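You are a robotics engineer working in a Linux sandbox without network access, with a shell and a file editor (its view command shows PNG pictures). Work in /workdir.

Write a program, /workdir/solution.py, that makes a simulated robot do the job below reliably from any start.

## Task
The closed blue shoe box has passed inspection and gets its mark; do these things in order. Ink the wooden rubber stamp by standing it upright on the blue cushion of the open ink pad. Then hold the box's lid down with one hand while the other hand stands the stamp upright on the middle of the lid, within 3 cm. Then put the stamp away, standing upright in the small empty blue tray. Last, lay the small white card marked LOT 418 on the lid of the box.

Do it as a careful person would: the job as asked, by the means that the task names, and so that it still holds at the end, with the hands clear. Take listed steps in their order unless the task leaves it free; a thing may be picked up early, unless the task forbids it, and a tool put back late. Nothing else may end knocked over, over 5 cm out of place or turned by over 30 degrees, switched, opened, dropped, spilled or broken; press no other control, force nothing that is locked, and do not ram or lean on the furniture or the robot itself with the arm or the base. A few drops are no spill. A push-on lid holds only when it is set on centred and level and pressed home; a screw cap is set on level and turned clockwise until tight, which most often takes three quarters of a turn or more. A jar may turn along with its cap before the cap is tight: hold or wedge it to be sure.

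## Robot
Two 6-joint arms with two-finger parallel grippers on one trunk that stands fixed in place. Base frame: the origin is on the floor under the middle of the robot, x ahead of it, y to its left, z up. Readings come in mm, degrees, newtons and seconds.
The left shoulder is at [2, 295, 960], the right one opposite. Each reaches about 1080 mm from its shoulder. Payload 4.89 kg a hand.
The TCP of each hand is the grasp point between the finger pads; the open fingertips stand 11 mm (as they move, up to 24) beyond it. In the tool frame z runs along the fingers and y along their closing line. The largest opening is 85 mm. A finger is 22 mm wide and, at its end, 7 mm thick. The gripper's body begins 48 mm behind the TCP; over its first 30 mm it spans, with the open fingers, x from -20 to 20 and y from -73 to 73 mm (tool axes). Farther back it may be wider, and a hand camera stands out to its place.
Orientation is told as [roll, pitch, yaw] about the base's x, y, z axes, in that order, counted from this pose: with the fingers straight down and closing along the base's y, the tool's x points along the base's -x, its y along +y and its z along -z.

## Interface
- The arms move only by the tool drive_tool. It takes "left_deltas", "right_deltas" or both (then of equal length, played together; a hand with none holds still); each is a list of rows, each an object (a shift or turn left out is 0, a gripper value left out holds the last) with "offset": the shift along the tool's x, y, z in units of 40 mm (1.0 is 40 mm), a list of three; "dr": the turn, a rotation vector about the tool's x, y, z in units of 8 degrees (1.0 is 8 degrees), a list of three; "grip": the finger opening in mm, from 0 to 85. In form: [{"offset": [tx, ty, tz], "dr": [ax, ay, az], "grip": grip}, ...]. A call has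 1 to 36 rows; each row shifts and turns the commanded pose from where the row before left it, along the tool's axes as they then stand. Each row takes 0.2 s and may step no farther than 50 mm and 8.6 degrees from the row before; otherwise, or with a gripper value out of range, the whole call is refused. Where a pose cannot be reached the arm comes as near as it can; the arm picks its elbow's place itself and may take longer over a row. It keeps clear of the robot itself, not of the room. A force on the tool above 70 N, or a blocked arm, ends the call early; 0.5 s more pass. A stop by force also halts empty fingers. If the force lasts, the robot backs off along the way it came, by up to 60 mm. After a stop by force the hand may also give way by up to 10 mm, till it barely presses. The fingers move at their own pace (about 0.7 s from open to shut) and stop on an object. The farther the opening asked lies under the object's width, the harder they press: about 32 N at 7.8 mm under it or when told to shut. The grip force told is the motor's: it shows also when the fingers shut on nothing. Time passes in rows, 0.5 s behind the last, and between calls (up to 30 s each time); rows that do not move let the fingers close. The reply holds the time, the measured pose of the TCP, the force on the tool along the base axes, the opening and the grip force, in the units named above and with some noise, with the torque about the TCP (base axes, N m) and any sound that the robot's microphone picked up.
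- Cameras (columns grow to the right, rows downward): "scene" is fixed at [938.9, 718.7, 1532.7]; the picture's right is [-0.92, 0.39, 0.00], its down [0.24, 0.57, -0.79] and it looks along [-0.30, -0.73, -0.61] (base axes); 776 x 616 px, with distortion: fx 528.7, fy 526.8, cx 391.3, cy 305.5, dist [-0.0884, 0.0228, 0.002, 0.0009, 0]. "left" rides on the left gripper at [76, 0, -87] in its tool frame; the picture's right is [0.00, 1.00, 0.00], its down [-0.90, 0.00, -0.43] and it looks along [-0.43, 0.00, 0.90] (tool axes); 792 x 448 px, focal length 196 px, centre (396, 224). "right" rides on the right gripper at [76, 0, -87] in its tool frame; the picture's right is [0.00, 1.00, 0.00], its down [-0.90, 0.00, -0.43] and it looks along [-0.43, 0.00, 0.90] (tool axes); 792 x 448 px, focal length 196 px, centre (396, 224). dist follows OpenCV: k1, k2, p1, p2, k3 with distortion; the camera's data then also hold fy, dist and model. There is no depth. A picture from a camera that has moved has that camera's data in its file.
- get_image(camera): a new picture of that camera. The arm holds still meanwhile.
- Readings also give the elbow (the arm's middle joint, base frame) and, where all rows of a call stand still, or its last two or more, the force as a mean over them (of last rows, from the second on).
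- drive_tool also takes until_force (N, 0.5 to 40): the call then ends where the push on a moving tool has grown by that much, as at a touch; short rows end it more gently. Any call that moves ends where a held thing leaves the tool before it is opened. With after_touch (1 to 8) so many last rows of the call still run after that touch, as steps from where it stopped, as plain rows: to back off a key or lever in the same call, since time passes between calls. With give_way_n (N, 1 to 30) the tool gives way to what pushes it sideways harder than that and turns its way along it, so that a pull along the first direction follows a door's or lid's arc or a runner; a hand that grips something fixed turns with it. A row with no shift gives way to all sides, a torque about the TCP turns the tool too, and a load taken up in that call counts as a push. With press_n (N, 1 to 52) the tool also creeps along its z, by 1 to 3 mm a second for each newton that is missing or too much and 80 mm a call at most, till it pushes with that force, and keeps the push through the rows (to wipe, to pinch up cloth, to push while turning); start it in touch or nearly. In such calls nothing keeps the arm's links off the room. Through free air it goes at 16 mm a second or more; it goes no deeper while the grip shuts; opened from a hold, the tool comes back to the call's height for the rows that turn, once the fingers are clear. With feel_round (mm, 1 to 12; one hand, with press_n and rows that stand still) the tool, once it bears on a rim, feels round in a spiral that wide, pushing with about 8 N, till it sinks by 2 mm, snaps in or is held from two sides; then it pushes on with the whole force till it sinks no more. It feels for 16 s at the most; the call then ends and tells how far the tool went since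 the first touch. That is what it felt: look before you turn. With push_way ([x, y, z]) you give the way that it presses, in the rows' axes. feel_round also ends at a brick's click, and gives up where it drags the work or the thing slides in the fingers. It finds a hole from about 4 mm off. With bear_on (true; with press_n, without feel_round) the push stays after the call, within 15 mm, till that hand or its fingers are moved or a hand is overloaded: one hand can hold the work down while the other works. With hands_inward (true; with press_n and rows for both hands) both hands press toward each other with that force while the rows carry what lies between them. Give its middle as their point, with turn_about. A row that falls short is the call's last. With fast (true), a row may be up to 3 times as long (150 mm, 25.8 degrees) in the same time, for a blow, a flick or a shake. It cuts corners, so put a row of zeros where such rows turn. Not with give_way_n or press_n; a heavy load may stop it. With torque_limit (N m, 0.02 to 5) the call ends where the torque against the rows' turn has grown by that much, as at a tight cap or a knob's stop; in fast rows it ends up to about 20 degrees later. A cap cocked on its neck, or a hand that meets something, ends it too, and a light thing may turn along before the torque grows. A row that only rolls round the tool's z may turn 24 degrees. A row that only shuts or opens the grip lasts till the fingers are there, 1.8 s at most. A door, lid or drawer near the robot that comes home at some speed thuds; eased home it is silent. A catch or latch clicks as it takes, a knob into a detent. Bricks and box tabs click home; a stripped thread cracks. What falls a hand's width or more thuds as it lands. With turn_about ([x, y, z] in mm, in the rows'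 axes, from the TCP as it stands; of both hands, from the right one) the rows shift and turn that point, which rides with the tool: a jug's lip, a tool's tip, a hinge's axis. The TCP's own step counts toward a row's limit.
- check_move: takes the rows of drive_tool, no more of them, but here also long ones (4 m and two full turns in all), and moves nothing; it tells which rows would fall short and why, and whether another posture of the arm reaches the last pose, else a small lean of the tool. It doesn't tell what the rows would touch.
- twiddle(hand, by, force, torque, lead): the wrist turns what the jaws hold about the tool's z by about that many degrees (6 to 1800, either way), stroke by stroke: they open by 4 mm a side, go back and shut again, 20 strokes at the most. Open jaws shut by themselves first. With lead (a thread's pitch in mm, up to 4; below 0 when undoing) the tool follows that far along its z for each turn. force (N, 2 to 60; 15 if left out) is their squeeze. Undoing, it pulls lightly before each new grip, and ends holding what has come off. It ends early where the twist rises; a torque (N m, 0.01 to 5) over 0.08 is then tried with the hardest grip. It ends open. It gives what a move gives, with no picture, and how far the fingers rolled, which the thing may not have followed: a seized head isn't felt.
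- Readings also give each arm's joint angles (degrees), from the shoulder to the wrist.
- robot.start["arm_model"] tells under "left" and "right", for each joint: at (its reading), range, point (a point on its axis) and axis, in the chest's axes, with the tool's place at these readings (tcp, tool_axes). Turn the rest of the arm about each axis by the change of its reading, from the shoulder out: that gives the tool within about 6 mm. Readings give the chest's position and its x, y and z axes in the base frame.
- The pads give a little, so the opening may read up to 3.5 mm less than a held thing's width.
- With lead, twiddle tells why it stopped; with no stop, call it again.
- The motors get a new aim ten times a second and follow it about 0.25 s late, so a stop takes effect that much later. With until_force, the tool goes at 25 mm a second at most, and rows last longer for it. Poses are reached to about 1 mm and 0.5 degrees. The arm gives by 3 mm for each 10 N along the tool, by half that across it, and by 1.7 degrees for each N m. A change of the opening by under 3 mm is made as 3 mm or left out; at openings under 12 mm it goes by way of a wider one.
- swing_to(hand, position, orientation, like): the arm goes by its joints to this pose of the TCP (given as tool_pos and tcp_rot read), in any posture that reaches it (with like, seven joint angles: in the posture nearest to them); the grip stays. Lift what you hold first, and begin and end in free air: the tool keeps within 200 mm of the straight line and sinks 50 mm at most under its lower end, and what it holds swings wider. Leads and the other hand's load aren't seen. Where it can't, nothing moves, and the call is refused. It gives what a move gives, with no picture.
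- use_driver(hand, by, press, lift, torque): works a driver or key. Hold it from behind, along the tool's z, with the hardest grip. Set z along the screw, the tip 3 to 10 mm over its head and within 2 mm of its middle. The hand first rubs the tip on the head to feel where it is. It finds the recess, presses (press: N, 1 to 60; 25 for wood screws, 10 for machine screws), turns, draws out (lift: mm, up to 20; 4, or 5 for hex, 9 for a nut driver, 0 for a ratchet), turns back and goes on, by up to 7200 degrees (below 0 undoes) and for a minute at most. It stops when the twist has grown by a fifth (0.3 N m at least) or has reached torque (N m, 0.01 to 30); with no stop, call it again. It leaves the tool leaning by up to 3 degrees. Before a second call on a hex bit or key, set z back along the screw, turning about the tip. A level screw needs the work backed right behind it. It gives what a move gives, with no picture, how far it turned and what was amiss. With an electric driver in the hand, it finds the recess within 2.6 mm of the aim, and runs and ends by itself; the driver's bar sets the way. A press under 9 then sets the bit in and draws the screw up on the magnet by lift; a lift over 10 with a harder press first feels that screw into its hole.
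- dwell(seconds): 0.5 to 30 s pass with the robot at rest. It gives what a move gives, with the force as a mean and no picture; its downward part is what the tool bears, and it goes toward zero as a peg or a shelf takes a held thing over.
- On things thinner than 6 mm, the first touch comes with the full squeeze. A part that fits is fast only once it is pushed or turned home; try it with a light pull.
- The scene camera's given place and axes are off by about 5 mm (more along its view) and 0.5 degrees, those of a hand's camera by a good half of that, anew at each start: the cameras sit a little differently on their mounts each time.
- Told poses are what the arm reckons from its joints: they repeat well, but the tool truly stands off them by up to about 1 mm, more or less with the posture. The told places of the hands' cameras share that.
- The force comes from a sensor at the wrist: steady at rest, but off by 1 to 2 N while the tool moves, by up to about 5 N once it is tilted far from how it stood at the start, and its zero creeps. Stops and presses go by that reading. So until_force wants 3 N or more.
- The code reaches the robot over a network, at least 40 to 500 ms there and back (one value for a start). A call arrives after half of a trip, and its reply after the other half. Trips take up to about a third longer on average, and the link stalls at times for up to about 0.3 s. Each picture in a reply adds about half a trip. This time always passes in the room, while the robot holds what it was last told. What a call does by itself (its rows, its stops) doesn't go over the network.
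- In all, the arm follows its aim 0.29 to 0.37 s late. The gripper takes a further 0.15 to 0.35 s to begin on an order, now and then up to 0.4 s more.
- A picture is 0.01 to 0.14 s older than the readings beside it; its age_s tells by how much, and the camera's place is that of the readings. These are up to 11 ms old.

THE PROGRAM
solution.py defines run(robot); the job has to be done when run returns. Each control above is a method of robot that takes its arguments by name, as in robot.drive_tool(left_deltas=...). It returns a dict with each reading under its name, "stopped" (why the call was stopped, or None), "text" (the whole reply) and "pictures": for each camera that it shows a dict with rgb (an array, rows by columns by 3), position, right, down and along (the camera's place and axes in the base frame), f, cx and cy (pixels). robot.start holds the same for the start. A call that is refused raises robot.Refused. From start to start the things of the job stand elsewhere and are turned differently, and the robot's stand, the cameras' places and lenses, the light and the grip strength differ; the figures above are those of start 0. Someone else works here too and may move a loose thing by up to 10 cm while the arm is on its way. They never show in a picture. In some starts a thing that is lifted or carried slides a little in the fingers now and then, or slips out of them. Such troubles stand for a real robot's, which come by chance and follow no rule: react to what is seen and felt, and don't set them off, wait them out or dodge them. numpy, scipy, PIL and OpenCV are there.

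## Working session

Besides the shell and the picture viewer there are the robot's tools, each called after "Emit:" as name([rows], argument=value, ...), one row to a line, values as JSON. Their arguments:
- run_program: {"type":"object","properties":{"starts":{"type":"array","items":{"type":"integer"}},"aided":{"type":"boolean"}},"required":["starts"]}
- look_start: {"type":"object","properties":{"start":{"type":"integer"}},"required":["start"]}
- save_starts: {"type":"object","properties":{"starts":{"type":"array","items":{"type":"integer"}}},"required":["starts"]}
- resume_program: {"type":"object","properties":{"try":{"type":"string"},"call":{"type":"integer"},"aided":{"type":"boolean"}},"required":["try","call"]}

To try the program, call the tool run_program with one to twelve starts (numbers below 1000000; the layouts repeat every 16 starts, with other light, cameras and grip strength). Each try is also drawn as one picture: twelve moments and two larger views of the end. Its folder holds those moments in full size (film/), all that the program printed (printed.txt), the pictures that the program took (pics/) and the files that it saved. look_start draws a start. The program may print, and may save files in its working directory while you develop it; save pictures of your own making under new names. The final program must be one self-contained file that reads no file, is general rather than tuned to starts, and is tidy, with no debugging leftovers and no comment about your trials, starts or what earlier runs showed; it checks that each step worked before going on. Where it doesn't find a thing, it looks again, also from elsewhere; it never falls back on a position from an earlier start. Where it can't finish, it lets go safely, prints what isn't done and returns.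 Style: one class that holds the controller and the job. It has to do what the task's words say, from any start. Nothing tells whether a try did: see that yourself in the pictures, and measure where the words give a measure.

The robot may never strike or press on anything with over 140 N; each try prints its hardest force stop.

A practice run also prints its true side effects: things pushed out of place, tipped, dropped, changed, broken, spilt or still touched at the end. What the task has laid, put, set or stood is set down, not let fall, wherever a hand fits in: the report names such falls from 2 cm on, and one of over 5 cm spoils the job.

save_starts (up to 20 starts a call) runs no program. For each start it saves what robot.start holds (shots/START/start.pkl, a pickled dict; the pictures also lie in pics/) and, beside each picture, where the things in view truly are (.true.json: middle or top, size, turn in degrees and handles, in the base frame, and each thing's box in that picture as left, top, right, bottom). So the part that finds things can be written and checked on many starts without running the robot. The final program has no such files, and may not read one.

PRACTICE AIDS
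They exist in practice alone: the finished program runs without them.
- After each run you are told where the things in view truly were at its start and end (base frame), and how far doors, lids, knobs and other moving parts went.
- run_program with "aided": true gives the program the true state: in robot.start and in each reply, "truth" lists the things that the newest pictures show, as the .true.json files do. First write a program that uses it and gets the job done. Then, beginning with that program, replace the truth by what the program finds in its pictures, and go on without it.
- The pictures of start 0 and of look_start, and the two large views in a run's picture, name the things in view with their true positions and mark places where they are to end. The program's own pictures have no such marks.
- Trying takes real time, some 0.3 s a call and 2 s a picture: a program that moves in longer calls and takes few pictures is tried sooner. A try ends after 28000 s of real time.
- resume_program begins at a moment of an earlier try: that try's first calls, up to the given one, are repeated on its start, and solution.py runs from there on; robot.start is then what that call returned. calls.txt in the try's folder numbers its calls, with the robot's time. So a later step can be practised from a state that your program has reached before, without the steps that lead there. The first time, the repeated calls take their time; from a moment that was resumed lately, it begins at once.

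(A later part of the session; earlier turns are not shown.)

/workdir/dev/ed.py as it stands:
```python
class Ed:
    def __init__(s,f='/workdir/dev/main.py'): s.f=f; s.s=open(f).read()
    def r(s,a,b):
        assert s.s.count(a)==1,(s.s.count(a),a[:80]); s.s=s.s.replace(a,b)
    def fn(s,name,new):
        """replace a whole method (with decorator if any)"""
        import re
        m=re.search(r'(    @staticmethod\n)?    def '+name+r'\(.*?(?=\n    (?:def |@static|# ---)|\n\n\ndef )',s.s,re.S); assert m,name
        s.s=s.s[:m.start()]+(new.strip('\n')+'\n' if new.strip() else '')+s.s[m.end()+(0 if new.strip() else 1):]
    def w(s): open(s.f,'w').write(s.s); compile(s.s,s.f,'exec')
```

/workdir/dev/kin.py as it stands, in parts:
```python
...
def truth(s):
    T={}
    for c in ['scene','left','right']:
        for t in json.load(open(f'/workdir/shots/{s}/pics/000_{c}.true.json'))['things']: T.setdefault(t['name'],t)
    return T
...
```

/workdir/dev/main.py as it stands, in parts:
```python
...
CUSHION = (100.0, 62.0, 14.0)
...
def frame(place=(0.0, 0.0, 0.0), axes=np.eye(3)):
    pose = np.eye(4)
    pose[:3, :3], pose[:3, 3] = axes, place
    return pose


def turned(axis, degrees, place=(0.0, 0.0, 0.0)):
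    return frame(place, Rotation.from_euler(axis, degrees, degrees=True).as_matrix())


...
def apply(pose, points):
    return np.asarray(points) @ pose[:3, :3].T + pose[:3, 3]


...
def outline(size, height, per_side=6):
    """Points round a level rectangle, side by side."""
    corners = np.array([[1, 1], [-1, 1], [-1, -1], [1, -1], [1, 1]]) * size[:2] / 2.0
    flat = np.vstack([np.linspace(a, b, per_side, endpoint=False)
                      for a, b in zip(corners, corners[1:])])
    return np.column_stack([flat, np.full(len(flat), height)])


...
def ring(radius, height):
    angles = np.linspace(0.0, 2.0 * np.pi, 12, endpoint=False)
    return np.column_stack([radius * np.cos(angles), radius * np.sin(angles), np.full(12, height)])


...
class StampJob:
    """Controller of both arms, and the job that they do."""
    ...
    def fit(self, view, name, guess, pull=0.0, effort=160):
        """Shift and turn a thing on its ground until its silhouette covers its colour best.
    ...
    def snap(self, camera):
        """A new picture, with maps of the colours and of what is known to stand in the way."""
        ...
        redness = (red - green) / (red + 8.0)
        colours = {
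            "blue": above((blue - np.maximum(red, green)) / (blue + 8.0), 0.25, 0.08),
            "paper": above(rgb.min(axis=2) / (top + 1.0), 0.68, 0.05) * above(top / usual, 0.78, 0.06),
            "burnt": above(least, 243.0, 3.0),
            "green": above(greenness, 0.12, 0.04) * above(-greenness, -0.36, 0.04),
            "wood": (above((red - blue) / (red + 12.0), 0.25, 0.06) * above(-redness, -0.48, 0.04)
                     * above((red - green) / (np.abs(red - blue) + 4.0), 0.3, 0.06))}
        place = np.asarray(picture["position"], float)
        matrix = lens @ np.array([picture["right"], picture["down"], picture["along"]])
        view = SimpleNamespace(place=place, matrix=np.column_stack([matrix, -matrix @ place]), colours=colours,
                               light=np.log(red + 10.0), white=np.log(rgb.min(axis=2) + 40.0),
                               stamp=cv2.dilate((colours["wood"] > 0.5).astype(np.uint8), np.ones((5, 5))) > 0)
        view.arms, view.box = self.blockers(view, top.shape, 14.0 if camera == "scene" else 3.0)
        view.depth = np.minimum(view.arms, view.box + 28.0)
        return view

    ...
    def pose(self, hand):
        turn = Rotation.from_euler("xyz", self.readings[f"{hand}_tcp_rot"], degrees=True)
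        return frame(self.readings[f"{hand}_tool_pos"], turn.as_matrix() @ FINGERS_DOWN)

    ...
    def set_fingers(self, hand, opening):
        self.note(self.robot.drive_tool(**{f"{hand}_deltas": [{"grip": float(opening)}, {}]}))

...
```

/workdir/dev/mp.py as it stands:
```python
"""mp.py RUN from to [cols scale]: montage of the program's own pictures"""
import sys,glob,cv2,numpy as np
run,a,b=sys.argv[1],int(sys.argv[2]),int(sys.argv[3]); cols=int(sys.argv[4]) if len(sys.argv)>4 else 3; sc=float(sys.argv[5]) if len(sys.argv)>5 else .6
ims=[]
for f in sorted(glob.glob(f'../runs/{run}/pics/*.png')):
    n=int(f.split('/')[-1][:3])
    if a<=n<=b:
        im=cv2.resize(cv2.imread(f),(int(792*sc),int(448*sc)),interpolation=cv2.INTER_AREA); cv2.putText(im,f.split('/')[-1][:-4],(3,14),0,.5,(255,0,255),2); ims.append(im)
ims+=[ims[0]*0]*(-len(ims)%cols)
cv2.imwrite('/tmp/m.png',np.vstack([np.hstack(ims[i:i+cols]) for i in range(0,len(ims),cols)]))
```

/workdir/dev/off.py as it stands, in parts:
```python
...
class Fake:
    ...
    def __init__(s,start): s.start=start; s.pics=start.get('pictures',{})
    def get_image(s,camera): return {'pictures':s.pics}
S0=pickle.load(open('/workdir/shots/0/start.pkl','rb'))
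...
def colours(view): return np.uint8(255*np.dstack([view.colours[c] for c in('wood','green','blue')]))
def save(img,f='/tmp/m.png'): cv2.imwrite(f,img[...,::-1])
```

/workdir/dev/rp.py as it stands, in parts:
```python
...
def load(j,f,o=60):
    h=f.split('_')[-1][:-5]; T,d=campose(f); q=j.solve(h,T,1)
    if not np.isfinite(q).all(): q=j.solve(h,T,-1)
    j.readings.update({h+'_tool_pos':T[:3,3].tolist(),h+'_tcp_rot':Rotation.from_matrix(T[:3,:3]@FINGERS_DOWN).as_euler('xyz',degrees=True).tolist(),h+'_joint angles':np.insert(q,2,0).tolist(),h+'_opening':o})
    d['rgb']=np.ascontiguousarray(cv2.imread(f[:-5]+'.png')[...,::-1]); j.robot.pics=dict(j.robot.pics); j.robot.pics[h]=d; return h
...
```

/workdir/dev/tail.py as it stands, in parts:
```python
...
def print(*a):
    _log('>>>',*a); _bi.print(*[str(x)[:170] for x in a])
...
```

View /tmp/a.png

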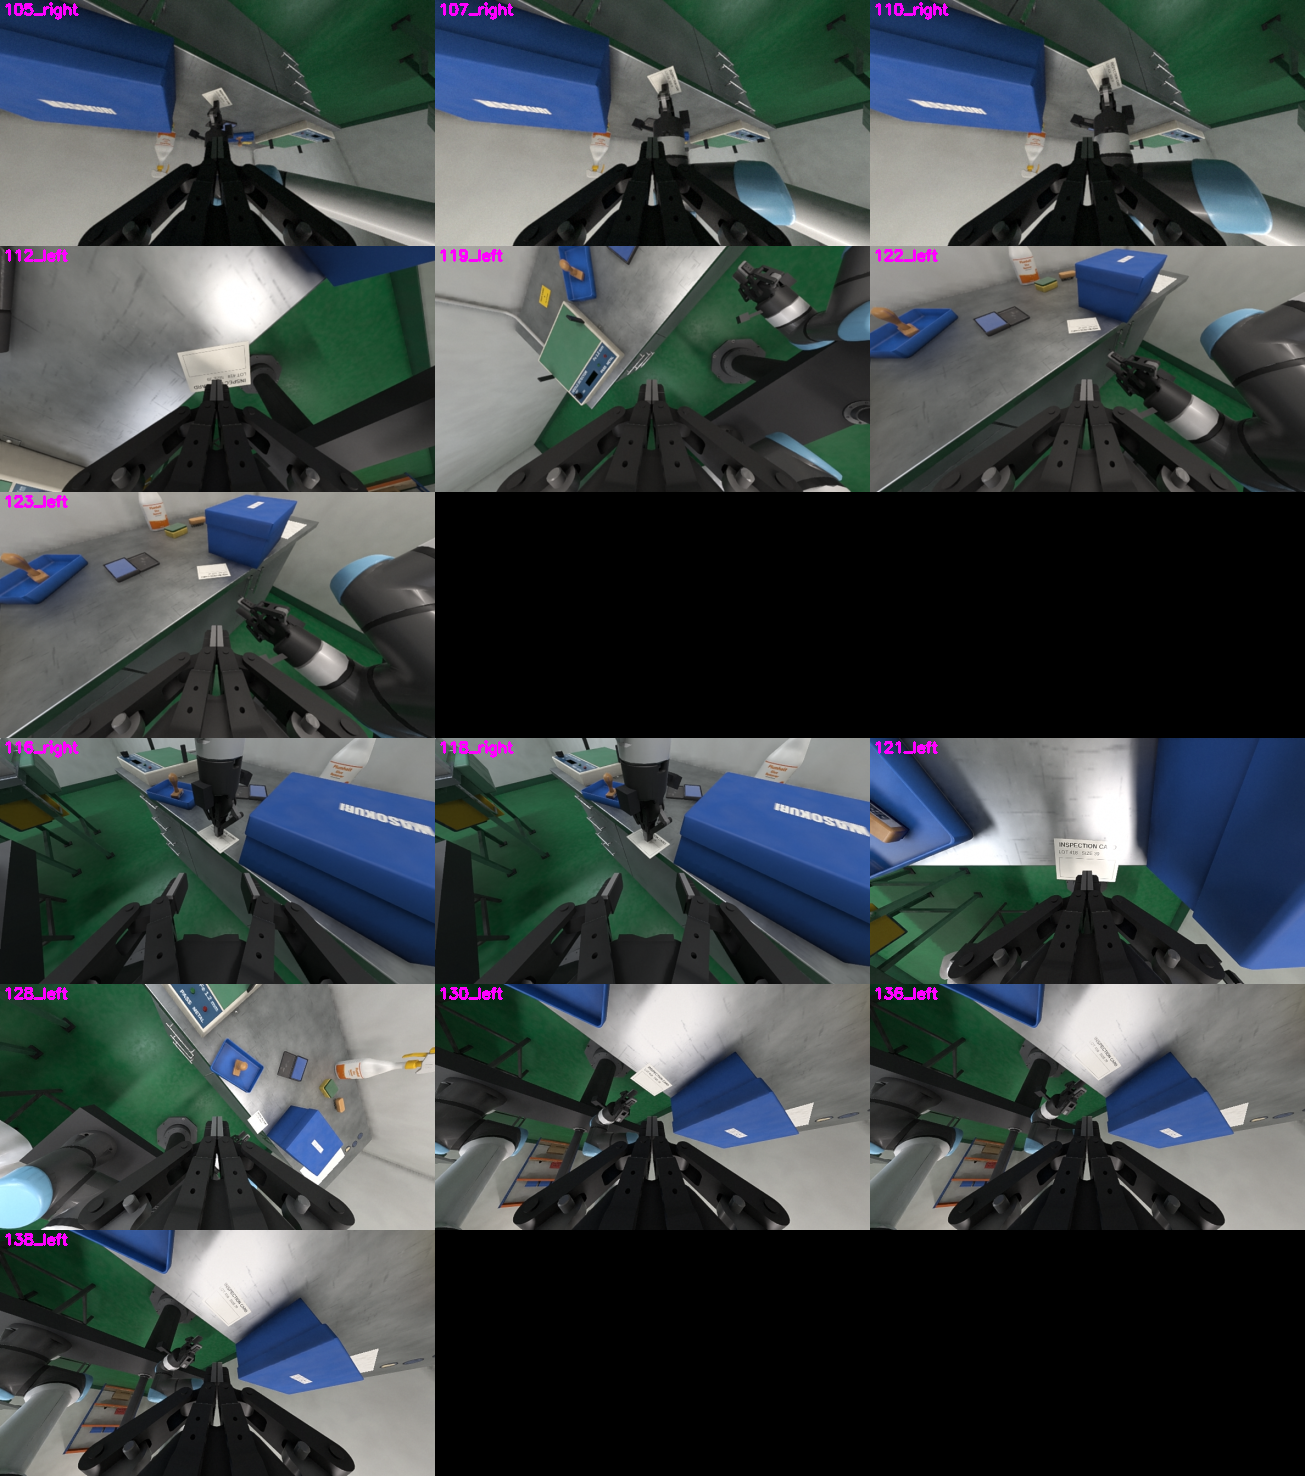

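```bash
cd /workdir/dev; cat > verify.py <<'E'
"""verify.py RUN...: the pictures after letting go on the pad and on the lid, with the true cushion and a 30 mm circle"""
from off import *
import glob
rows=[]
for run in sys.argv[1:]:
    s=int(run.split('start')[1]); t=kin.truth(s%16); d=f'../runs/{run}'
    calls=[l.split()[-1] for l in open(d+'/calls.txt')]
    pics=[f for f in sorted(glob.glob(d+'/pics/*.png')) if '/000_' not in f]
    idx=[i for i,c in enumerate(calls) if c=='get_image']; assert len(idx)==len(pics)
    P=dict(zip(idx,pics)); dw=[i for i,c in enumerate(calls) if c=='dwell' and calls[i-1]=='get_image']
    cam=lambda f: json.load(open(f[:-4]+'.json'))
    pad=turned('z',t['ink pad']['yaw'],t['ink pad']['top']); lid=frame((*t['box lid']['centre'][:2],990.))
    padpic=[P[i] for i in idx if i<dw[-1] and calls[i-4:i]==['get_image']+['drive_tool']*3 and np.linalg.norm(cam(P[i])['position']-pad[:3,3])<330 and np.linalg.norm(cam(P[i-4])['position']-pad[:3,3])<230][0]
    lidpic=P[dw[-1]-1]; tiles=[]
    for f,T,pts,half in ((padpic,pad,outline(CUSHION,0,1),90),(lidpic,lid,np.vstack([ring(30,0)]),200)):
        c=cam(f); K=np.array([[c['f'],0,c['cx']-.5],[0,c['f'],c['cy']-.5],[0,0,1]])@np.array([c['right'],c['down'],c['along']])
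        def pr(X): r=(X-c['position'])@K.T; return r[...,:2]/np.maximum(r[...,2:],1)
        rgb=cv2.imread(f); m=pr(T[:3,3]); rad=c['f']*half/((T[:3,3]-c['position'])@c['along']); z=125/rad
        im=cv2.warpAffine(rgb,np.array([[z,0,125-z*m[0]],[0,z,125-z*m[1]]]),(250,250),flags=cv2.INTER_CUBIC)
        cv2.polylines(im,[np.int32((pr(apply(T,pts))-m)*z+125)],True,(0,255,255)); cv2.putText(im,f'{s} {f.split("/")[-1][:-4]}',(2,13),0,.45,(255,0,255),1); tiles.append(im)
    j=StampJob(Fake(dict(S0))); j.things={'box':turned('z',t['box lid']['yaw'],(*t['box lid']['centre'][:2],860.))}; j.counter=frame((600,0,860))
    c=cam(lidpic); j.robot.pics={'x':dict(c,rgb=cv2.imread(lidpic)[...,::-1])}; j.current_balls=lambda h:np.array([[0,0,0,1.]]); v=j.snap('x')
    F=max((j.fit(v,'stamp',turned('z',y,lid[:3,3])) for y in range(0,180,20)),key=lambda f:f.match)
    print(run,'stamp off the lid middle by %.0f mm (match %.2f)'%(np.linalg.norm(F.pose[:2,3]-lid[:2,3]),F.match))
    rows.append(np.hstack(tiles))
rows+=[rows[0]*0]*(-len(rows)%3)
cv2.imwrite('/tmp/m.png',np.vstack([np.hstack(rows[i:i+3]) for i in range(0,len(rows),3)]))
E
./py verify.py $(ls ../runs | grep ^026_)
```

```text
026_start110 stamp off the lid middle by 5 mm (match 0.95)
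026_start111 stamp off the lid middle by 10 mm (match 0.96)
026_start112 stamp off the lid middle by 6 mm (match 0.95)
026_start113 stamp off the lid middle by 5 mm (match 0.93)
026_start114 stamp off the lid middle by 1 mm (match 0.96)
026_start115 stamp off the lid middle by 6 mm (match 0.93)
026_start116 stamp off the lid middle by 6 mm (match 0.95)
026_start117 stamp off the lid middle by 3 mm (match 0.94)
026_start118 stamp off the lid middle by 4 mm (match 0.95)
026_start119 stamp off the lid middle by 8 mm (match 0.89)
026_start120 stamp off the lid middle by 8 mm (match 0.97)
026_start121 stamp off the lid middle by 6 mm (match 0.92)
```

View /tmp/m.png

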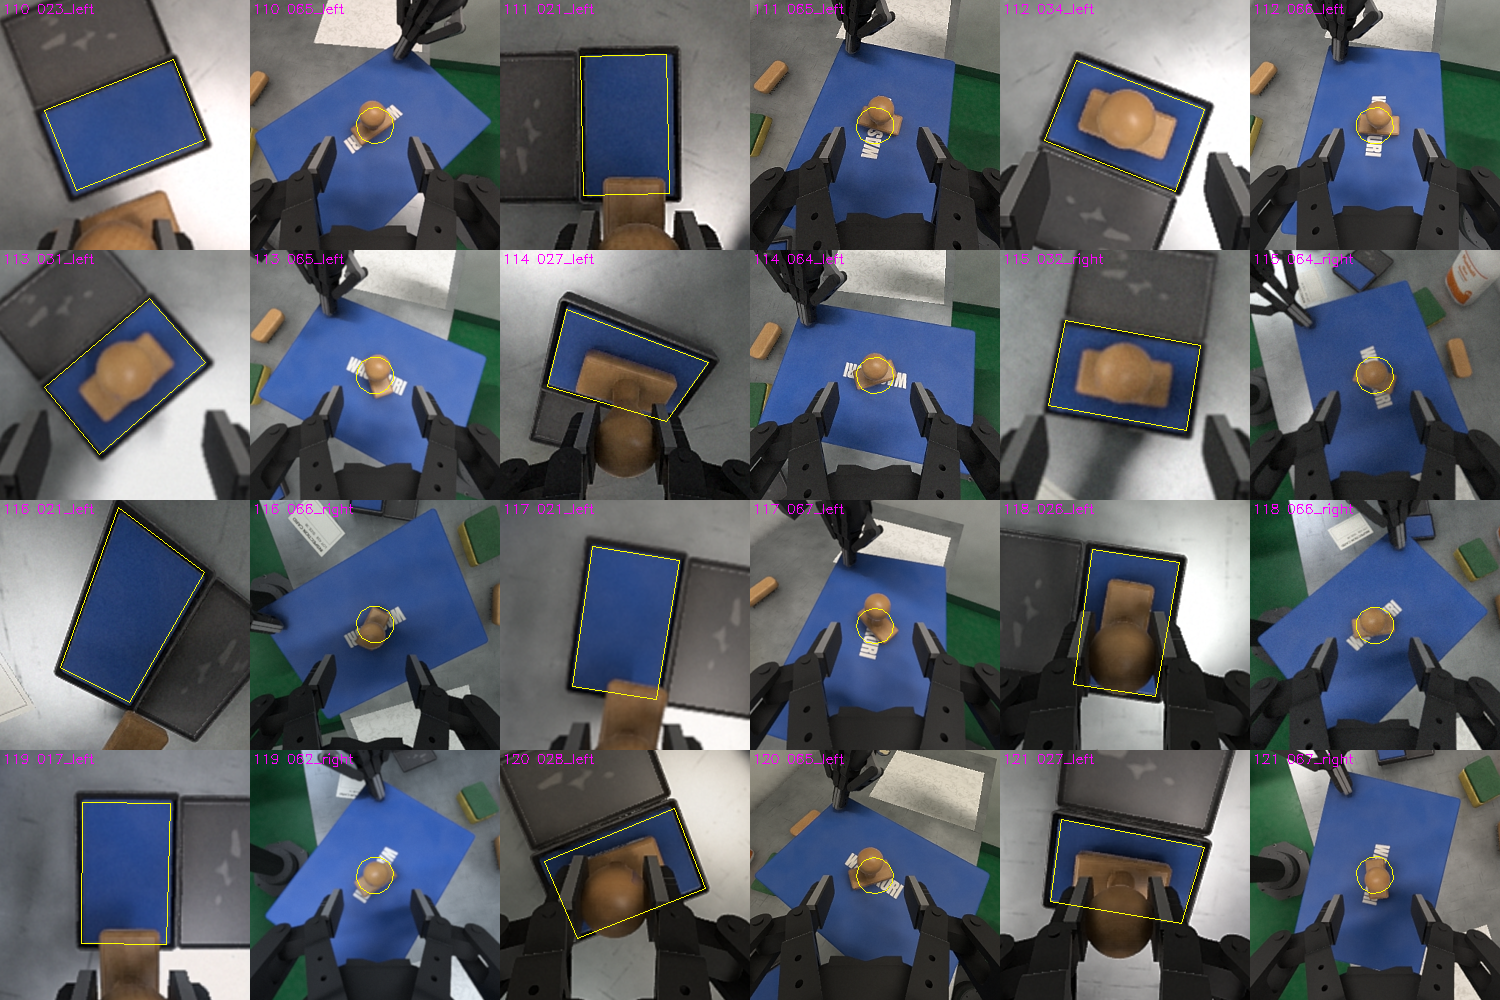

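```bash
cd /workdir/dev; ./py - <<'E'
from ed import Ed
e=Ed('/workdir/dev/verify.py')
e.r("np.linalg.norm(cam(P[i-4])['position']-pad[:3,3])<230][0]","np.linalg.norm(cam(P[i-4])['position']-pad[:3,3])<230 and abs(np.linalg.norm(np.subtract(cam(P[i])['position'],cam(P[i-4])['position']))-70)<5 and cam(P[i])['position'][2]>cam(P[i-4])['position'][2]+20][-1]")
e.w()
E
./py verify.py $(ls ../runs | grep ^026_) >/dev/null
```

```text
(no output)
```

View /tmp/m.png

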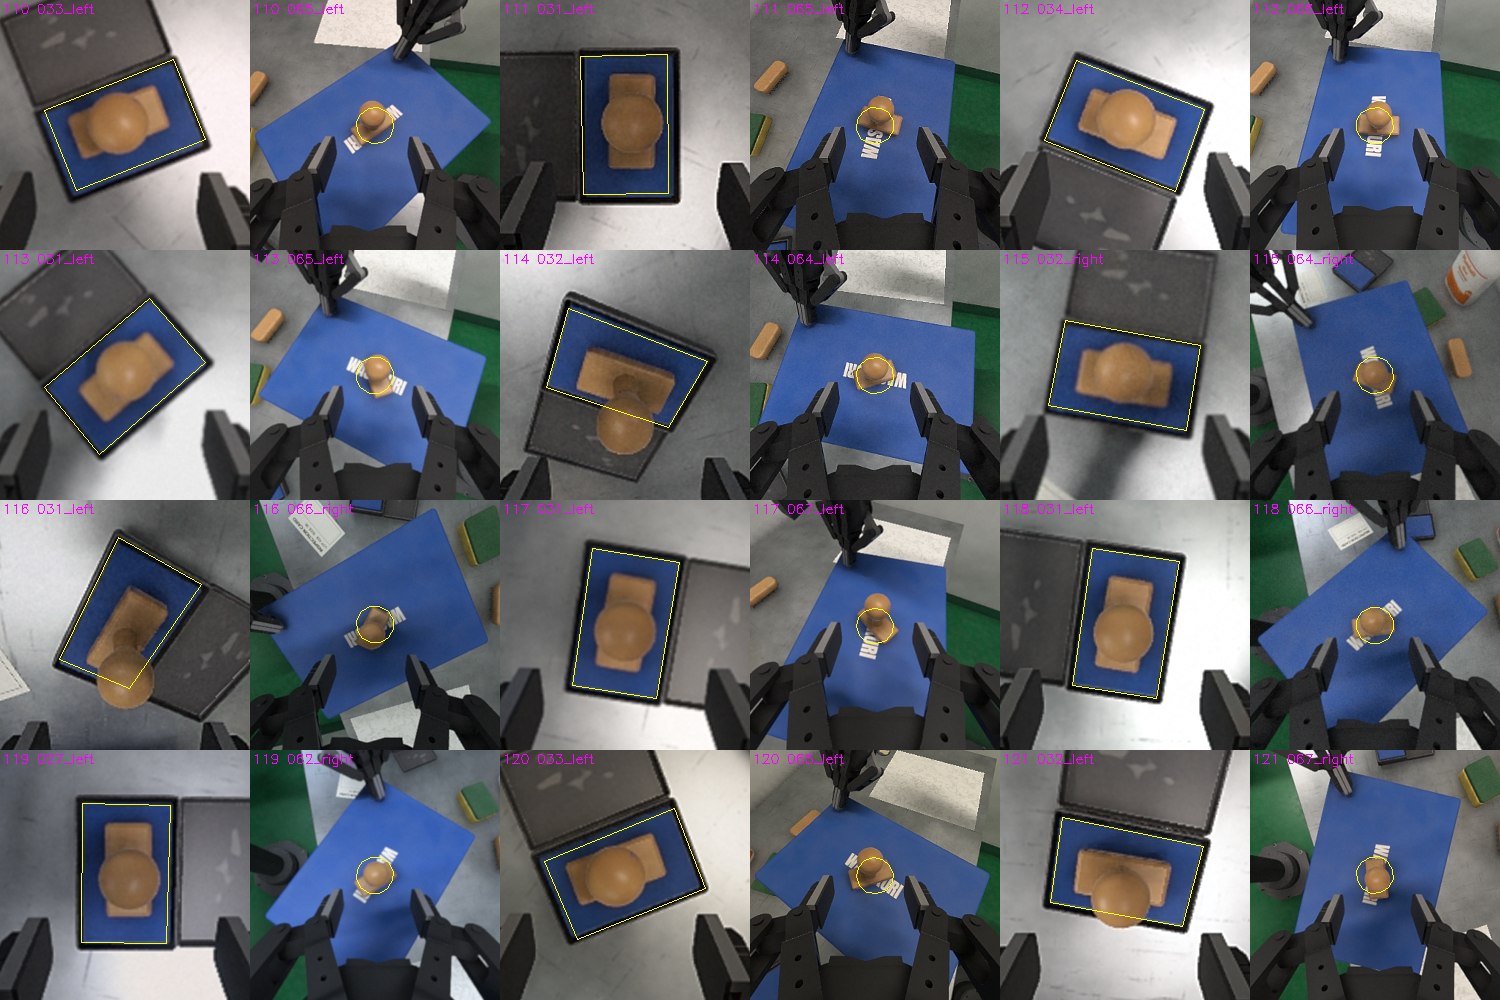

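Emit:
run_program(starts=[122,123,124,125,138,139,140,141,1000,2003,30005,400007], aided=false)

```text
start 122: the program ran to its end; ended at 288 s after 119 calls; force stops 0; side effects: none; picture: runs/027_start122/film.png
truly, at the start (base frame, mm): rubber stamp middle [753.0, 262.0, 899.0], turned 0.0 degrees; ink pad top [970.0, 127.0, 874.0], turned 65.0 degrees; box lid middle [875.0, -250.0, 972.0], turned -101.0 degrees; sachet tray top [1024.0, 409.0, 863.0], turned -68.0 degrees; inspection card middle [787.0, 33.0, 860.0], turned 100.0 degrees
truly, at the end (base frame, mm): rubber stamp middle [1027.0, 414.0, 903.0], turned -60.0 degrees; ink pad top [970.0, 127.0, 874.0], turned 65.0 degrees; box lid middle [875.0, -250.0, 972.0], turned -101.0 degrees; sachet tray top [1024.0, 409.0, 863.0], turned -68.0 degrees; inspection card middle [877.0, -242.0, 990.0], turned 94.0 degrees; shoe box middle [875.0, -250.0, 923.0], turned -101.0 degrees
truly, parts that move: spray bottle trigger turns from 0 (shut) to 20 (open) degrees: -0 at the start, -0 to -0 on the way, -0 at the end; left bench cupboard door turns from 0 (shut) to 108 (open) degrees: 0 at the start, 0 to 0 on the way, 0 at the end
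done: inking the stamp
done: stamping the lid
done: putting the stamp away
done: laying the card on the lid

start 123: the program ran to its end; ended at 250 s after 122 calls; force stops 0; side effects: none; picture: runs/027_start123/film.png
truly, at the start (base frame, mm): rubber stamp middle [683.0, 109.0, 899.0], turned 0.0 degrees; ink pad top [864.0, 29.0, 874.0], turned -51.0 degrees; box lid middle [746.0, -195.0, 972.0], turned -168.0 degrees; sachet tray top [888.0, 266.0, 863.0], turned -59.0 degrees; inspection card middle [652.0, 193.0, 860.0], turned -102.0 degrees; shoe box middle [746.0, -195.0, 923.0], turned -168.0 degrees
truly, at the end (base frame, mm): rubber stamp middle [888.0, 268.0, 903.0], turned 168.0 degrees; ink pad top [864.0, 29.0, 874.0], turned -51.0 degrees; box lid middle [746.0, -195.0, 972.0], turned -168.0 degrees; sachet tray top [888.0, 266.0, 863.0], turned -59.0 degrees; inspection card middle [745.0, -196.0, 990.0], turned -108.0 degrees; shoe box middle [746.0, -195.0, 923.0], turned -168.0 degrees
truly, parts that move: spray bottle trigger turns from 0 (shut) to 20 (open) degrees: -0 at the start, -0 to -0 on the way, -0 at the end; top packing bench drawer slides from 0 (shut) to 495 (open) mm: 0 at the start, 0 to 0 on the way, 0 at the end; left bench cupboard door turns from 0 (shut) to 108 (open) degrees: 0 at the start, 0 to 0 on the way, 0 at the end
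done: inking the stamp
done: stamping the lid
done: putting the stamp away
done: laying the card on the lid

start 124: the program ran to its end; ended at 255 s after 119 calls; force stops 0; side effects: none; picture: runs/027_start124/film.png
truly, at the start (base frame, mm): rubber stamp middle [721.0, 125.0, 899.0], turned 0.0 degrees; ink pad top [856.0, 0.0, 874.0], turned -112.0 degrees; box lid middle [772.0, -341.0, 972.0], turned -160.0 degrees; sachet tray top [655.0, 309.0, 863.0], turned -28.0 degrees; inspection card middle [677.0, -23.0, 860.0], turned 70.0 degrees; sachet tray middle [655.0, 309.0, 875.0], turned 62.0 degrees; shoe box middle [772.0, -341.0, 923.0], turned -160.0 degrees
truly, at the end (base frame, mm): rubber stamp middle [658.0, 303.0, 903.0], turned -110.0 degrees; ink pad top [856.0, 0.0, 874.0], turned -112.0 degrees; box lid middle [772.0, -341.0, 972.0], turned -160.0 degrees; sachet tray top [655.0, 309.0, 863.0], turned -28.0 degrees; inspection card middle [793.0, -352.0, 990.0], turned 74.0 degrees; sachet tray middle [655.0, 309.0, 875.0], turned 62.0 degrees
truly, parts that move: spray bottle trigger turns from 0 (shut) to 20 (open) degrees: -0 at the start, -0 to -0 on the way, -0 at the end; detector switch turns from 0 (shut) to 90 (open) degrees: 0 at the start, 0 to 0 on the way, 0 at the end; top packing bench drawer slides from 0 (shut) to 495 (open) mm: 0 at the start, 0 to 0 on the way, 0 at the end; left bench cupboard door turns from 0 (shut) to 108 (open) degrees: 0 at the start, 0 to 0 on the way, 0 at the end
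done: inking the stamp
done: stamping the lid
done: putting the stamp away
laying the card on the lid: stopped in row 6 (right hand): the held thing left the tool; the commanded pose is now the measured one
done: laying the card on the lid

start 125: the program ran to its end; ended at 294 s after 134 calls; force stops 0; side effects: none; picture: runs/027_start125/film.png
truly, at the start (base frame, mm): rubber stamp middle [866.0, 168.0, 899.0], turned 0.0 degrees; ink pad top [925.0, 77.0, 874.0], turned -97.0 degrees; box lid middle [790.0, -232.0, 972.0], turned -118.0 degrees; sachet tray top [894.0, 316.0, 863.0], turned 114.0 degrees; inspection card middle [677.0, 103.0, 860.0], turned 88.0 degrees
truly, at the end (base frame, mm): rubber stamp middle [895.0, 325.0, 903.0], turned 95.0 degrees; ink pad top [925.0, 77.0, 874.0], turned -97.0 degrees; box lid middle [790.0, -232.0, 972.0], turned -118.0 degrees; sachet tray top [894.0, 316.0, 863.0], turned 114.0 degrees; inspection card middle [786.0, -232.0, 990.0], turned 79.0 degrees; shoe box middle [790.0, -232.0, 923.0], turned -118.0 degrees
truly, parts that move: spray bottle trigger turns from 0 (shut) to 20 (open) degrees: -0 at the start, -0 to -0 on the way, -0 at the end; detector switch turns from 0 (shut) to 90 (open) degrees: 0 at the start, 0 to 0 on the way, 0 at the end; left bench cupboard door turns from 0 (shut) to 108 (open) degrees: 0 at the start, 0 to 0 on the way, 0 at the end; top packing bench drawer slides from 0 (shut) to 495 (open) mm: 0 at the start, 0 to 0 on the way, 0 at the end
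done: inking the stamp
done: stamping the lid
done: putting the stamp away
laying the card on the lid: the card has moved
done: laying the card on the lid

start 138: the program ran to its end; ended at 149 s after 95 calls; force stops 0; side effects: none; picture: runs/027_start138/film.png
truly, at the start (base frame, mm): rubber stamp middle [753.0, 262.0, 899.0], turned 0.0 degrees; ink pad top [970.0, 127.0, 874.0], turned 65.0 degrees; box lid middle [875.0, -250.0, 972.0], turned -101.0 degrees; sachet tray top [1024.0, 409.0, 863.0], turned -68.0 degrees; inspection card middle [787.0, 33.0, 860.0], turned 100.0 degrees
truly, at the end (base frame, mm): rubber stamp middle [724.0, 151.0, 899.0], turned -169.0 degrees; ink pad top [985.0, 118.0, 874.0], turned 68.0 degrees; box lid middle [875.0, -250.0, 972.0], turned -101.0 degrees; sachet tray top [1024.0, 409.0, 863.0], turned -68.0 degrees; inspection card middle [787.0, 33.0, 860.0], turned 100.0 degrees
truly, parts that move: spray bottle trigger turns from 0 (shut) to 20 (open) degrees: -0 at the start, -0 to -0 on the way, -0 at the end
inking the stamp: the left hand met no support at the expected height
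inking the stamp: the left hand met no support at the expected height
inking the stamp: the left hand met no support at the expected height
inking the stamp: the left hand met no support at the expected height
inking the stamp: the left hand met no support at the expected height
inking the stamp: the left hand met no support at the expected height
inking the stamp: the left hand met no support at the expected height
inking the stamp: the left hand met no support at the expected height
inking the stamp: the left hand met no support at the expected height
inking the stamp: the left hand met no support at the expected height
inking the stamp: the left hand met no support at the expected height
inking the stamp: the left hand met no support at the expected height
emptying the hands: the left hand met no support at the expected height
emptying the hands: the left hand met no support at the expected height
not done: inking the stamp, stamping the lid, putting the stamp away, laying the card on the lid

start 139: the program ran to its end; ended at 226 s after 113 calls; force stops 0; side effects: none; picture: runs/027_start139/film.png
truly, at the start (base frame, mm): rubber stamp middle [683.0, 109.0, 899.0], turned 0.0 degrees; ink pad top [864.0, 29.0, 874.0], turned -51.0 degrees; box lid middle [746.0, -195.0, 972.0], turned -168.0 degrees; sachet tray top [888.0, 266.0, 863.0], turned -59.0 degrees; inspection card middle [652.0, 193.0, 860.0], turned -102.0 degrees; shoe box middle [746.0, -195.0, 923.0], turned -168.0 degrees
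truly, at the end (base frame, mm): rubber stamp middle [886.0, 266.0, 903.0], turned 162.0 degrees; box lid middle [746.0, -195.0, 972.0], turned -168.0 degrees; sachet tray top [888.0, 266.0, 863.0], turned -59.0 degrees; inspection card middle [745.0, -197.0, 990.0], turned -111.0 degrees; shoe box middle [746.0, -195.0, 923.0], turned -168.0 degrees
truly, parts that move: spray bottle trigger turns from 0 (shut) to 20 (open) degrees: -0 at the start, -0 to -0 on the way, -0 at the end; top packing bench drawer slides from 0 (shut) to 495 (open) mm: 0 at the start, 0 to 0 on the way, 0 at the end; left bench cupboard door turns from 0 (shut) to 108 (open) degrees: 0 at the start, 0 to 0 on the way, 0 at the end
done: inking the stamp
done: stamping the lid
done: putting the stamp away
done: laying the card on the lid

start 140: the program ran to its end; ended at 324 s after 131 calls; force stops 0; side effects: none; picture: runs/027_start140/film.png
truly, at the start (base frame, mm): rubber stamp middle [721.0, 125.0, 899.0], turned 0.0 degrees; ink pad top [856.0, 0.0, 874.0], turned -112.0 degrees; box lid middle [772.0, -341.0, 972.0], turned -160.0 degrees; sachet tray top [655.0, 309.0, 863.0], turned -28.0 degrees; inspection card middle [677.0, -23.0, 860.0], turned 70.0 degrees; sachet tray middle [655.0, 309.0, 875.0], turned 62.0 degrees
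truly, at the end (base frame, mm): rubber stamp middle [655.0, 309.0, 903.0], turned -98.0 degrees; ink pad top [856.0, 0.0, 874.0], turned -112.0 degrees; box lid middle [772.0, -341.0, 972.0], turned -160.0 degrees; sachet tray top [655.0, 309.0, 863.0], turned -29.0 degrees; inspection card middle [767.0, -344.0, 990.0], turned 77.0 degrees; shoe box middle [772.0, -341.0, 923.0], turned -160.0 degrees; sachet tray middle [655.0, 309.0, 875.0], turned 61.0 degrees
truly, parts that move: spray bottle trigger turns from 0 (shut) to 20 (open) degrees: -0 at the start, -0 to -0 on the way, -0 at the end; detector switch turns from 0 (shut) to 90 (open) degrees: 0 at the start, 0 to 0 on the way, 0 at the end; top packing bench drawer slides from 0 (shut) to 495 (open) mm: 0 at the start, 0 to 0 on the way, 0 at the end; left bench cupboard door turns from 0 (shut) to 108 (open) degrees: 0 at the start, 0 to 0 on the way, 0 at the end
done: inking the stamp
done: stamping the lid
done: putting the stamp away
done: laying the card on the lid

start 141: the program ran to its end; ended at 269 s after 115 calls; force stops 0; side effects: none; picture: runs/027_start141/film.png
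truly, at the start (base frame, mm): rubber stamp middle [866.0, 168.0, 899.0], turned 0.0 degrees; ink pad top [925.0, 77.0, 874.0], turned -97.0 degrees; box lid middle [790.0, -232.0, 972.0], turned -118.0 degrees; sachet tray top [894.0, 316.0, 863.0], turned 114.0 degrees; inspection card middle [677.0, 103.0, 860.0], turned 88.0 degrees
truly, at the end (base frame, mm): rubber stamp middle [894.0, 320.0, 903.0], turned 96.0 degrees; ink pad top [925.0, 77.0, 874.0], turned -97.0 degrees; box lid middle [790.0, -232.0, 972.0], turned -118.0 degrees; sachet tray top [894.0, 316.0, 863.0], turned 114.0 degrees; inspection card middle [787.0, -227.0, 990.0], turned 80.0 degrees; shoe box middle [790.0, -232.0, 923.0], turned -118.0 degrees
truly, parts that move: spray bottle trigger turns from 0 (shut) to 20 (open) degrees: -0 at the start, -0 to -0 on the way, -0 at the end; left bench cupboard door turns from 0 (shut) to 108 (open) degrees: 0 at the start, 0 to 0 on the way, 0 at the end
done: inking the stamp
done: stamping the lid
done: putting the stamp away
done: laying the card on the lid

start 1000: the program ran to its end; ended at 258 s after 126 calls; force stops 0; side effects: none; picture: runs/027_start1000/film.png
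truly, at the start (base frame, mm): rubber stamp middle [723.0, 59.0, 899.0], turned 0.0 degrees; ink pad top [888.0, 15.0, 874.0], turned -121.0 degrees; box lid middle [799.0, -236.0, 972.0], turned 171.0 degrees; sachet tray top [776.0, 258.0, 863.0], turned 150.0 degrees; inspection card middle [630.0, -23.0, 860.0], turned 109.0 degrees; shoe box middle [799.0, -236.0, 923.0], turned 171.0 degrees
truly, at the end (base frame, mm): rubber stamp middle [777.0, 257.0, 903.0], turned 73.0 degrees; ink pad top [888.0, 15.0, 874.0], turned -121.0 degrees; box lid middle [799.0, -236.0, 972.0], turned 171.0 degrees; sachet tray top [776.0, 258.0, 863.0], turned 150.0 degrees; inspection card middle [796.0, -234.0, 990.0], turned 95.0 degrees; shoe box middle [799.0, -236.0, 923.0], turned 171.0 degrees
truly, parts that move: spray bottle trigger turns from 0 (shut) to 20 (open) degrees: -0 at the start, -0 to -0 on the way, -0 at the end; left bench cupboard door turns from 0 (shut) to 108 (open) degrees: 0 at the start, 0 to 0 on the way, 0 at the end
done: inking the stamp
done: stamping the lid
done: putting the stamp away
done: laying the card on the lid

start 2003: the program ran to its end; ended at 242 s after 115 calls; force stops 0; side effects: none; picture: runs/027_start2003/film.png
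truly, at the start (base frame, mm): rubber stamp middle [732.0, 31.0, 899.0], turned 0.0 degrees; ink pad top [936.0, 3.0, 874.0], turned -62.0 degrees; box lid middle [884.0, -306.0, 972.0], turned -93.0 degrees; sachet tray top [801.0, 263.0, 863.0], turned 57.0 degrees; inspection card middle [804.0, 17.0, 860.0], turned 91.0 degrees
truly, at the end (base frame, mm): rubber stamp middle [803.0, 265.0, 903.0], turned -11.0 degrees; ink pad top [936.0, 3.0, 874.0], turned -62.0 degrees; box lid middle [884.0, -306.0, 972.0], turned -93.0 degrees; sachet tray top [801.0, 263.0, 863.0], turned 57.0 degrees; inspection card middle [890.0, -309.0, 990.0], turned 88.0 degrees; shoe box middle [884.0, -306.0, 923.0], turned -93.0 degrees
truly, parts that move: spray bottle trigger turns from 0 (shut) to 20 (open) degrees: -0 at the start, -0 to -0 on the way, -0 at the end; top packing bench drawer slides from 0 (shut) to 495 (open) mm: 0 at the start, 0 to 0 on the way, 0 at the end; left bench cupboard door turns from 0 (shut) to 108 (open) degrees: 0 at the start, 0 to 0 on the way, 0 at the end
done: inking the stamp
done: stamping the lid
done: putting the stamp away
done: laying the card on the lid

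start 30005: the program ran to its end; ended at 259 s after 118 calls; force stops 0; side effects: none; picture: runs/027_start30005/film.png
truly, at the start (base frame, mm): rubber stamp middle [808.0, 171.0, 899.0], turned 0.0 degrees; ink pad top [927.0, 135.0, 874.0], turned -177.0 degrees; box lid middle [750.0, -327.0, 972.0], turned 102.0 degrees; sachet tray top [1036.0, 319.0, 863.0], turned 45.0 degrees; inspection card middle [748.0, -23.0, 860.0], turned 56.0 degrees; shoe box middle [750.0, -327.0, 923.0], turned 102.0 degrees
truly, at the end (base frame, mm): rubber stamp middle [1026.0, 311.0, 903.0], turned -6.0 degrees; ink pad top [927.0, 135.0, 874.0], turned -177.0 degrees; box lid middle [750.0, -327.0, 972.0], turned 102.0 degrees; sachet tray top [1036.0, 319.0, 863.0], turned 45.0 degrees; inspection card middle [744.0, -329.0, 990.0], turned 63.0 degrees; shoe box middle [750.0, -327.0, 923.0], turned 102.0 degrees
truly, parts that move: spray bottle trigger turns from 0 (shut) to 20 (open) degrees: -0 at the start, -0 to -0 on the way, -0 at the end; left bench cupboard door turns from 0 (shut) to 108 (open) degrees: 0 at the start, 0 to 0 on the way, 0 at the end
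done: inking the stamp
done: stamping the lid
done: putting the stamp away
done: laying the card on the lid

start 400007: the program ran to its end; ended at 254 s after 119 calls; force stops 0; side effects: none; picture: runs/027_start400007/film.png
truly, at the start (base frame, mm): rubber stamp middle [776.0, 102.0, 899.0], turned 0.0 degrees; ink pad top [888.0, 40.0, 874.0], turned -168.0 degrees; box lid middle [710.0, -366.0, 972.0], turned -136.0 degrees; sachet tray top [979.0, 275.0, 863.0], turned -17.0 degrees; inspection card middle [717.0, -91.0, 860.0], turned 160.0 degrees
truly, at the end (base frame, mm): rubber stamp middle [981.0, 281.0, 903.0], turned 59.0 degrees; ink pad top [888.0, 40.0, 874.0], turned -167.0 degrees; box lid middle [710.0, -366.0, 972.0], turned -136.0 degrees; sachet tray top [979.0, 275.0, 863.0], turned -17.0 degrees; inspection card middle [708.0, -368.0, 990.0], turned 167.0 degrees; shoe box middle [710.0, -366.0, 923.0], turned -136.0 degrees
truly, parts that move: top packing bench drawer slides from 0 (shut) to 495 (open) mm: 0 at the start, 0 to 0 on the way, 0 at the end; spray bottle trigger turns from 0 (shut) to 20 (open) degrees: -0 at the start, -0 to -0 on the way, -0 at the end; second packing bench drawer slides from 0 (shut) to 495 (open) mm: 0 at the start, 0 to 0 on the way, 0 at the end; left bench cupboard door turns from 0 (shut) to 108 (open) degrees: 0 at the start, 0 to 0 on the way, 0 at the end
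done: inking the stamp
done: stamping the lid
done: putting the stamp away
done: laying the card on the lid
```

```bash
cd /workdir/dev; ./py mp.py 027_start138 1 200 4 .48; cat ../runs/027_start138/calls.txt | tr '\n' ';' | cut -c1-2500
```

```text
1 0.1 s get_image;2 8.1 s drive_tool;3 8.1 s get_image;4 13.9 s drive_tool;5 13.9 s get_image;6 19.0 s drive_tool;7 20.4 s drive_tool;8 25.9 s drive_tool;9 25.9 s get_image;10 27.6 s drive_tool;11 29.4 s drive_tool;12 29.4 s get_image;13 31.8 s drive_tool;14 33.4 s drive_tool;15 39.1 s drive_tool;16 39.2 s get_image;17 41.2 s drive_tool;18 42.2 s drive_tool;19 43.5 s drive_tool;20 44.7 s drive_tool;21 44.8 s get_image;22 45.5 s get_image;23 46.2 s get_image;24 52.8 s drive_tool;25 52.9 s get_image;26 57.7 s drive_tool;27 61.8 s drive_tool;28 62.6 s drive_tool;29 63.7 s drive_tool;30 64.9 s drive_tool;31 66.1 s drive_tool;32 68.0 s drive_tool;33 68.8 s drive_tool;34 69.8 s drive_tool;35 71.1 s drive_tool;36 72.3 s drive_tool;37 74.2 s drive_tool;38 75.0 s drive_tool;39 76.0 s drive_tool;40 77.0 s drive_tool;41 78.3 s drive_tool;42 80.1 s drive_tool;43 81.0 s drive_tool;44 82.0 s drive_tool;45 83.2 s drive_tool;46 84.5 s drive_tool;47 86.3 s drive_tool;48 87.1 s drive_tool;49 88.2 s drive_tool;50 89.3 s drive_tool;51 90.6 s drive_tool;52 92.4 s drive_tool;53 93.3 s drive_tool;54 94.3 s drive_tool;55 95.3 s drive_tool;56 96.6 s drive_tool;57 98.4 s drive_tool;58 99.2 s drive_tool;59 100.3 s drive_tool;60 101.3 s drive_tool;61 102.5 s drive_tool;62 104.4 s drive_tool;63 105.2 s drive_tool;64 106.2 s drive_tool;65 107.5 s drive_tool;66 108.7 s drive_tool;67 110.6 s drive_tool;68 111.4 s drive_tool;69 112.5 s drive_tool;70 113.6 s drive_tool;71 114.8 s drive_tool;72 116.7 s drive_tool;73 117.5 s drive_tool;74 118.6 s drive_tool;75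 119.7 s drive_tool;76 121.0 s drive_tool;77 122.8 s drive_tool;78 123.6 s drive_tool;79 124.7 s drive_tool;80 125.9 s drive_tool;81 127.2 s drive_tool;82 129.0 s drive_tool;83 129.8 s drive_tool;84 130.9 s drive_tool;85 132.1 s drive_tool;86 133.3 s drive_tool;87 135.1 s drive_tool;88 136.0 s drive_tool;89 137.0 s drive_tool;90 138.2 s drive_tool;91 139.4 s drive_tool;92 142.0 s drive_tool;93 143.6 s drive_tool;94 145.8 s drive_tool;95 148.8 s drive_tool;
```

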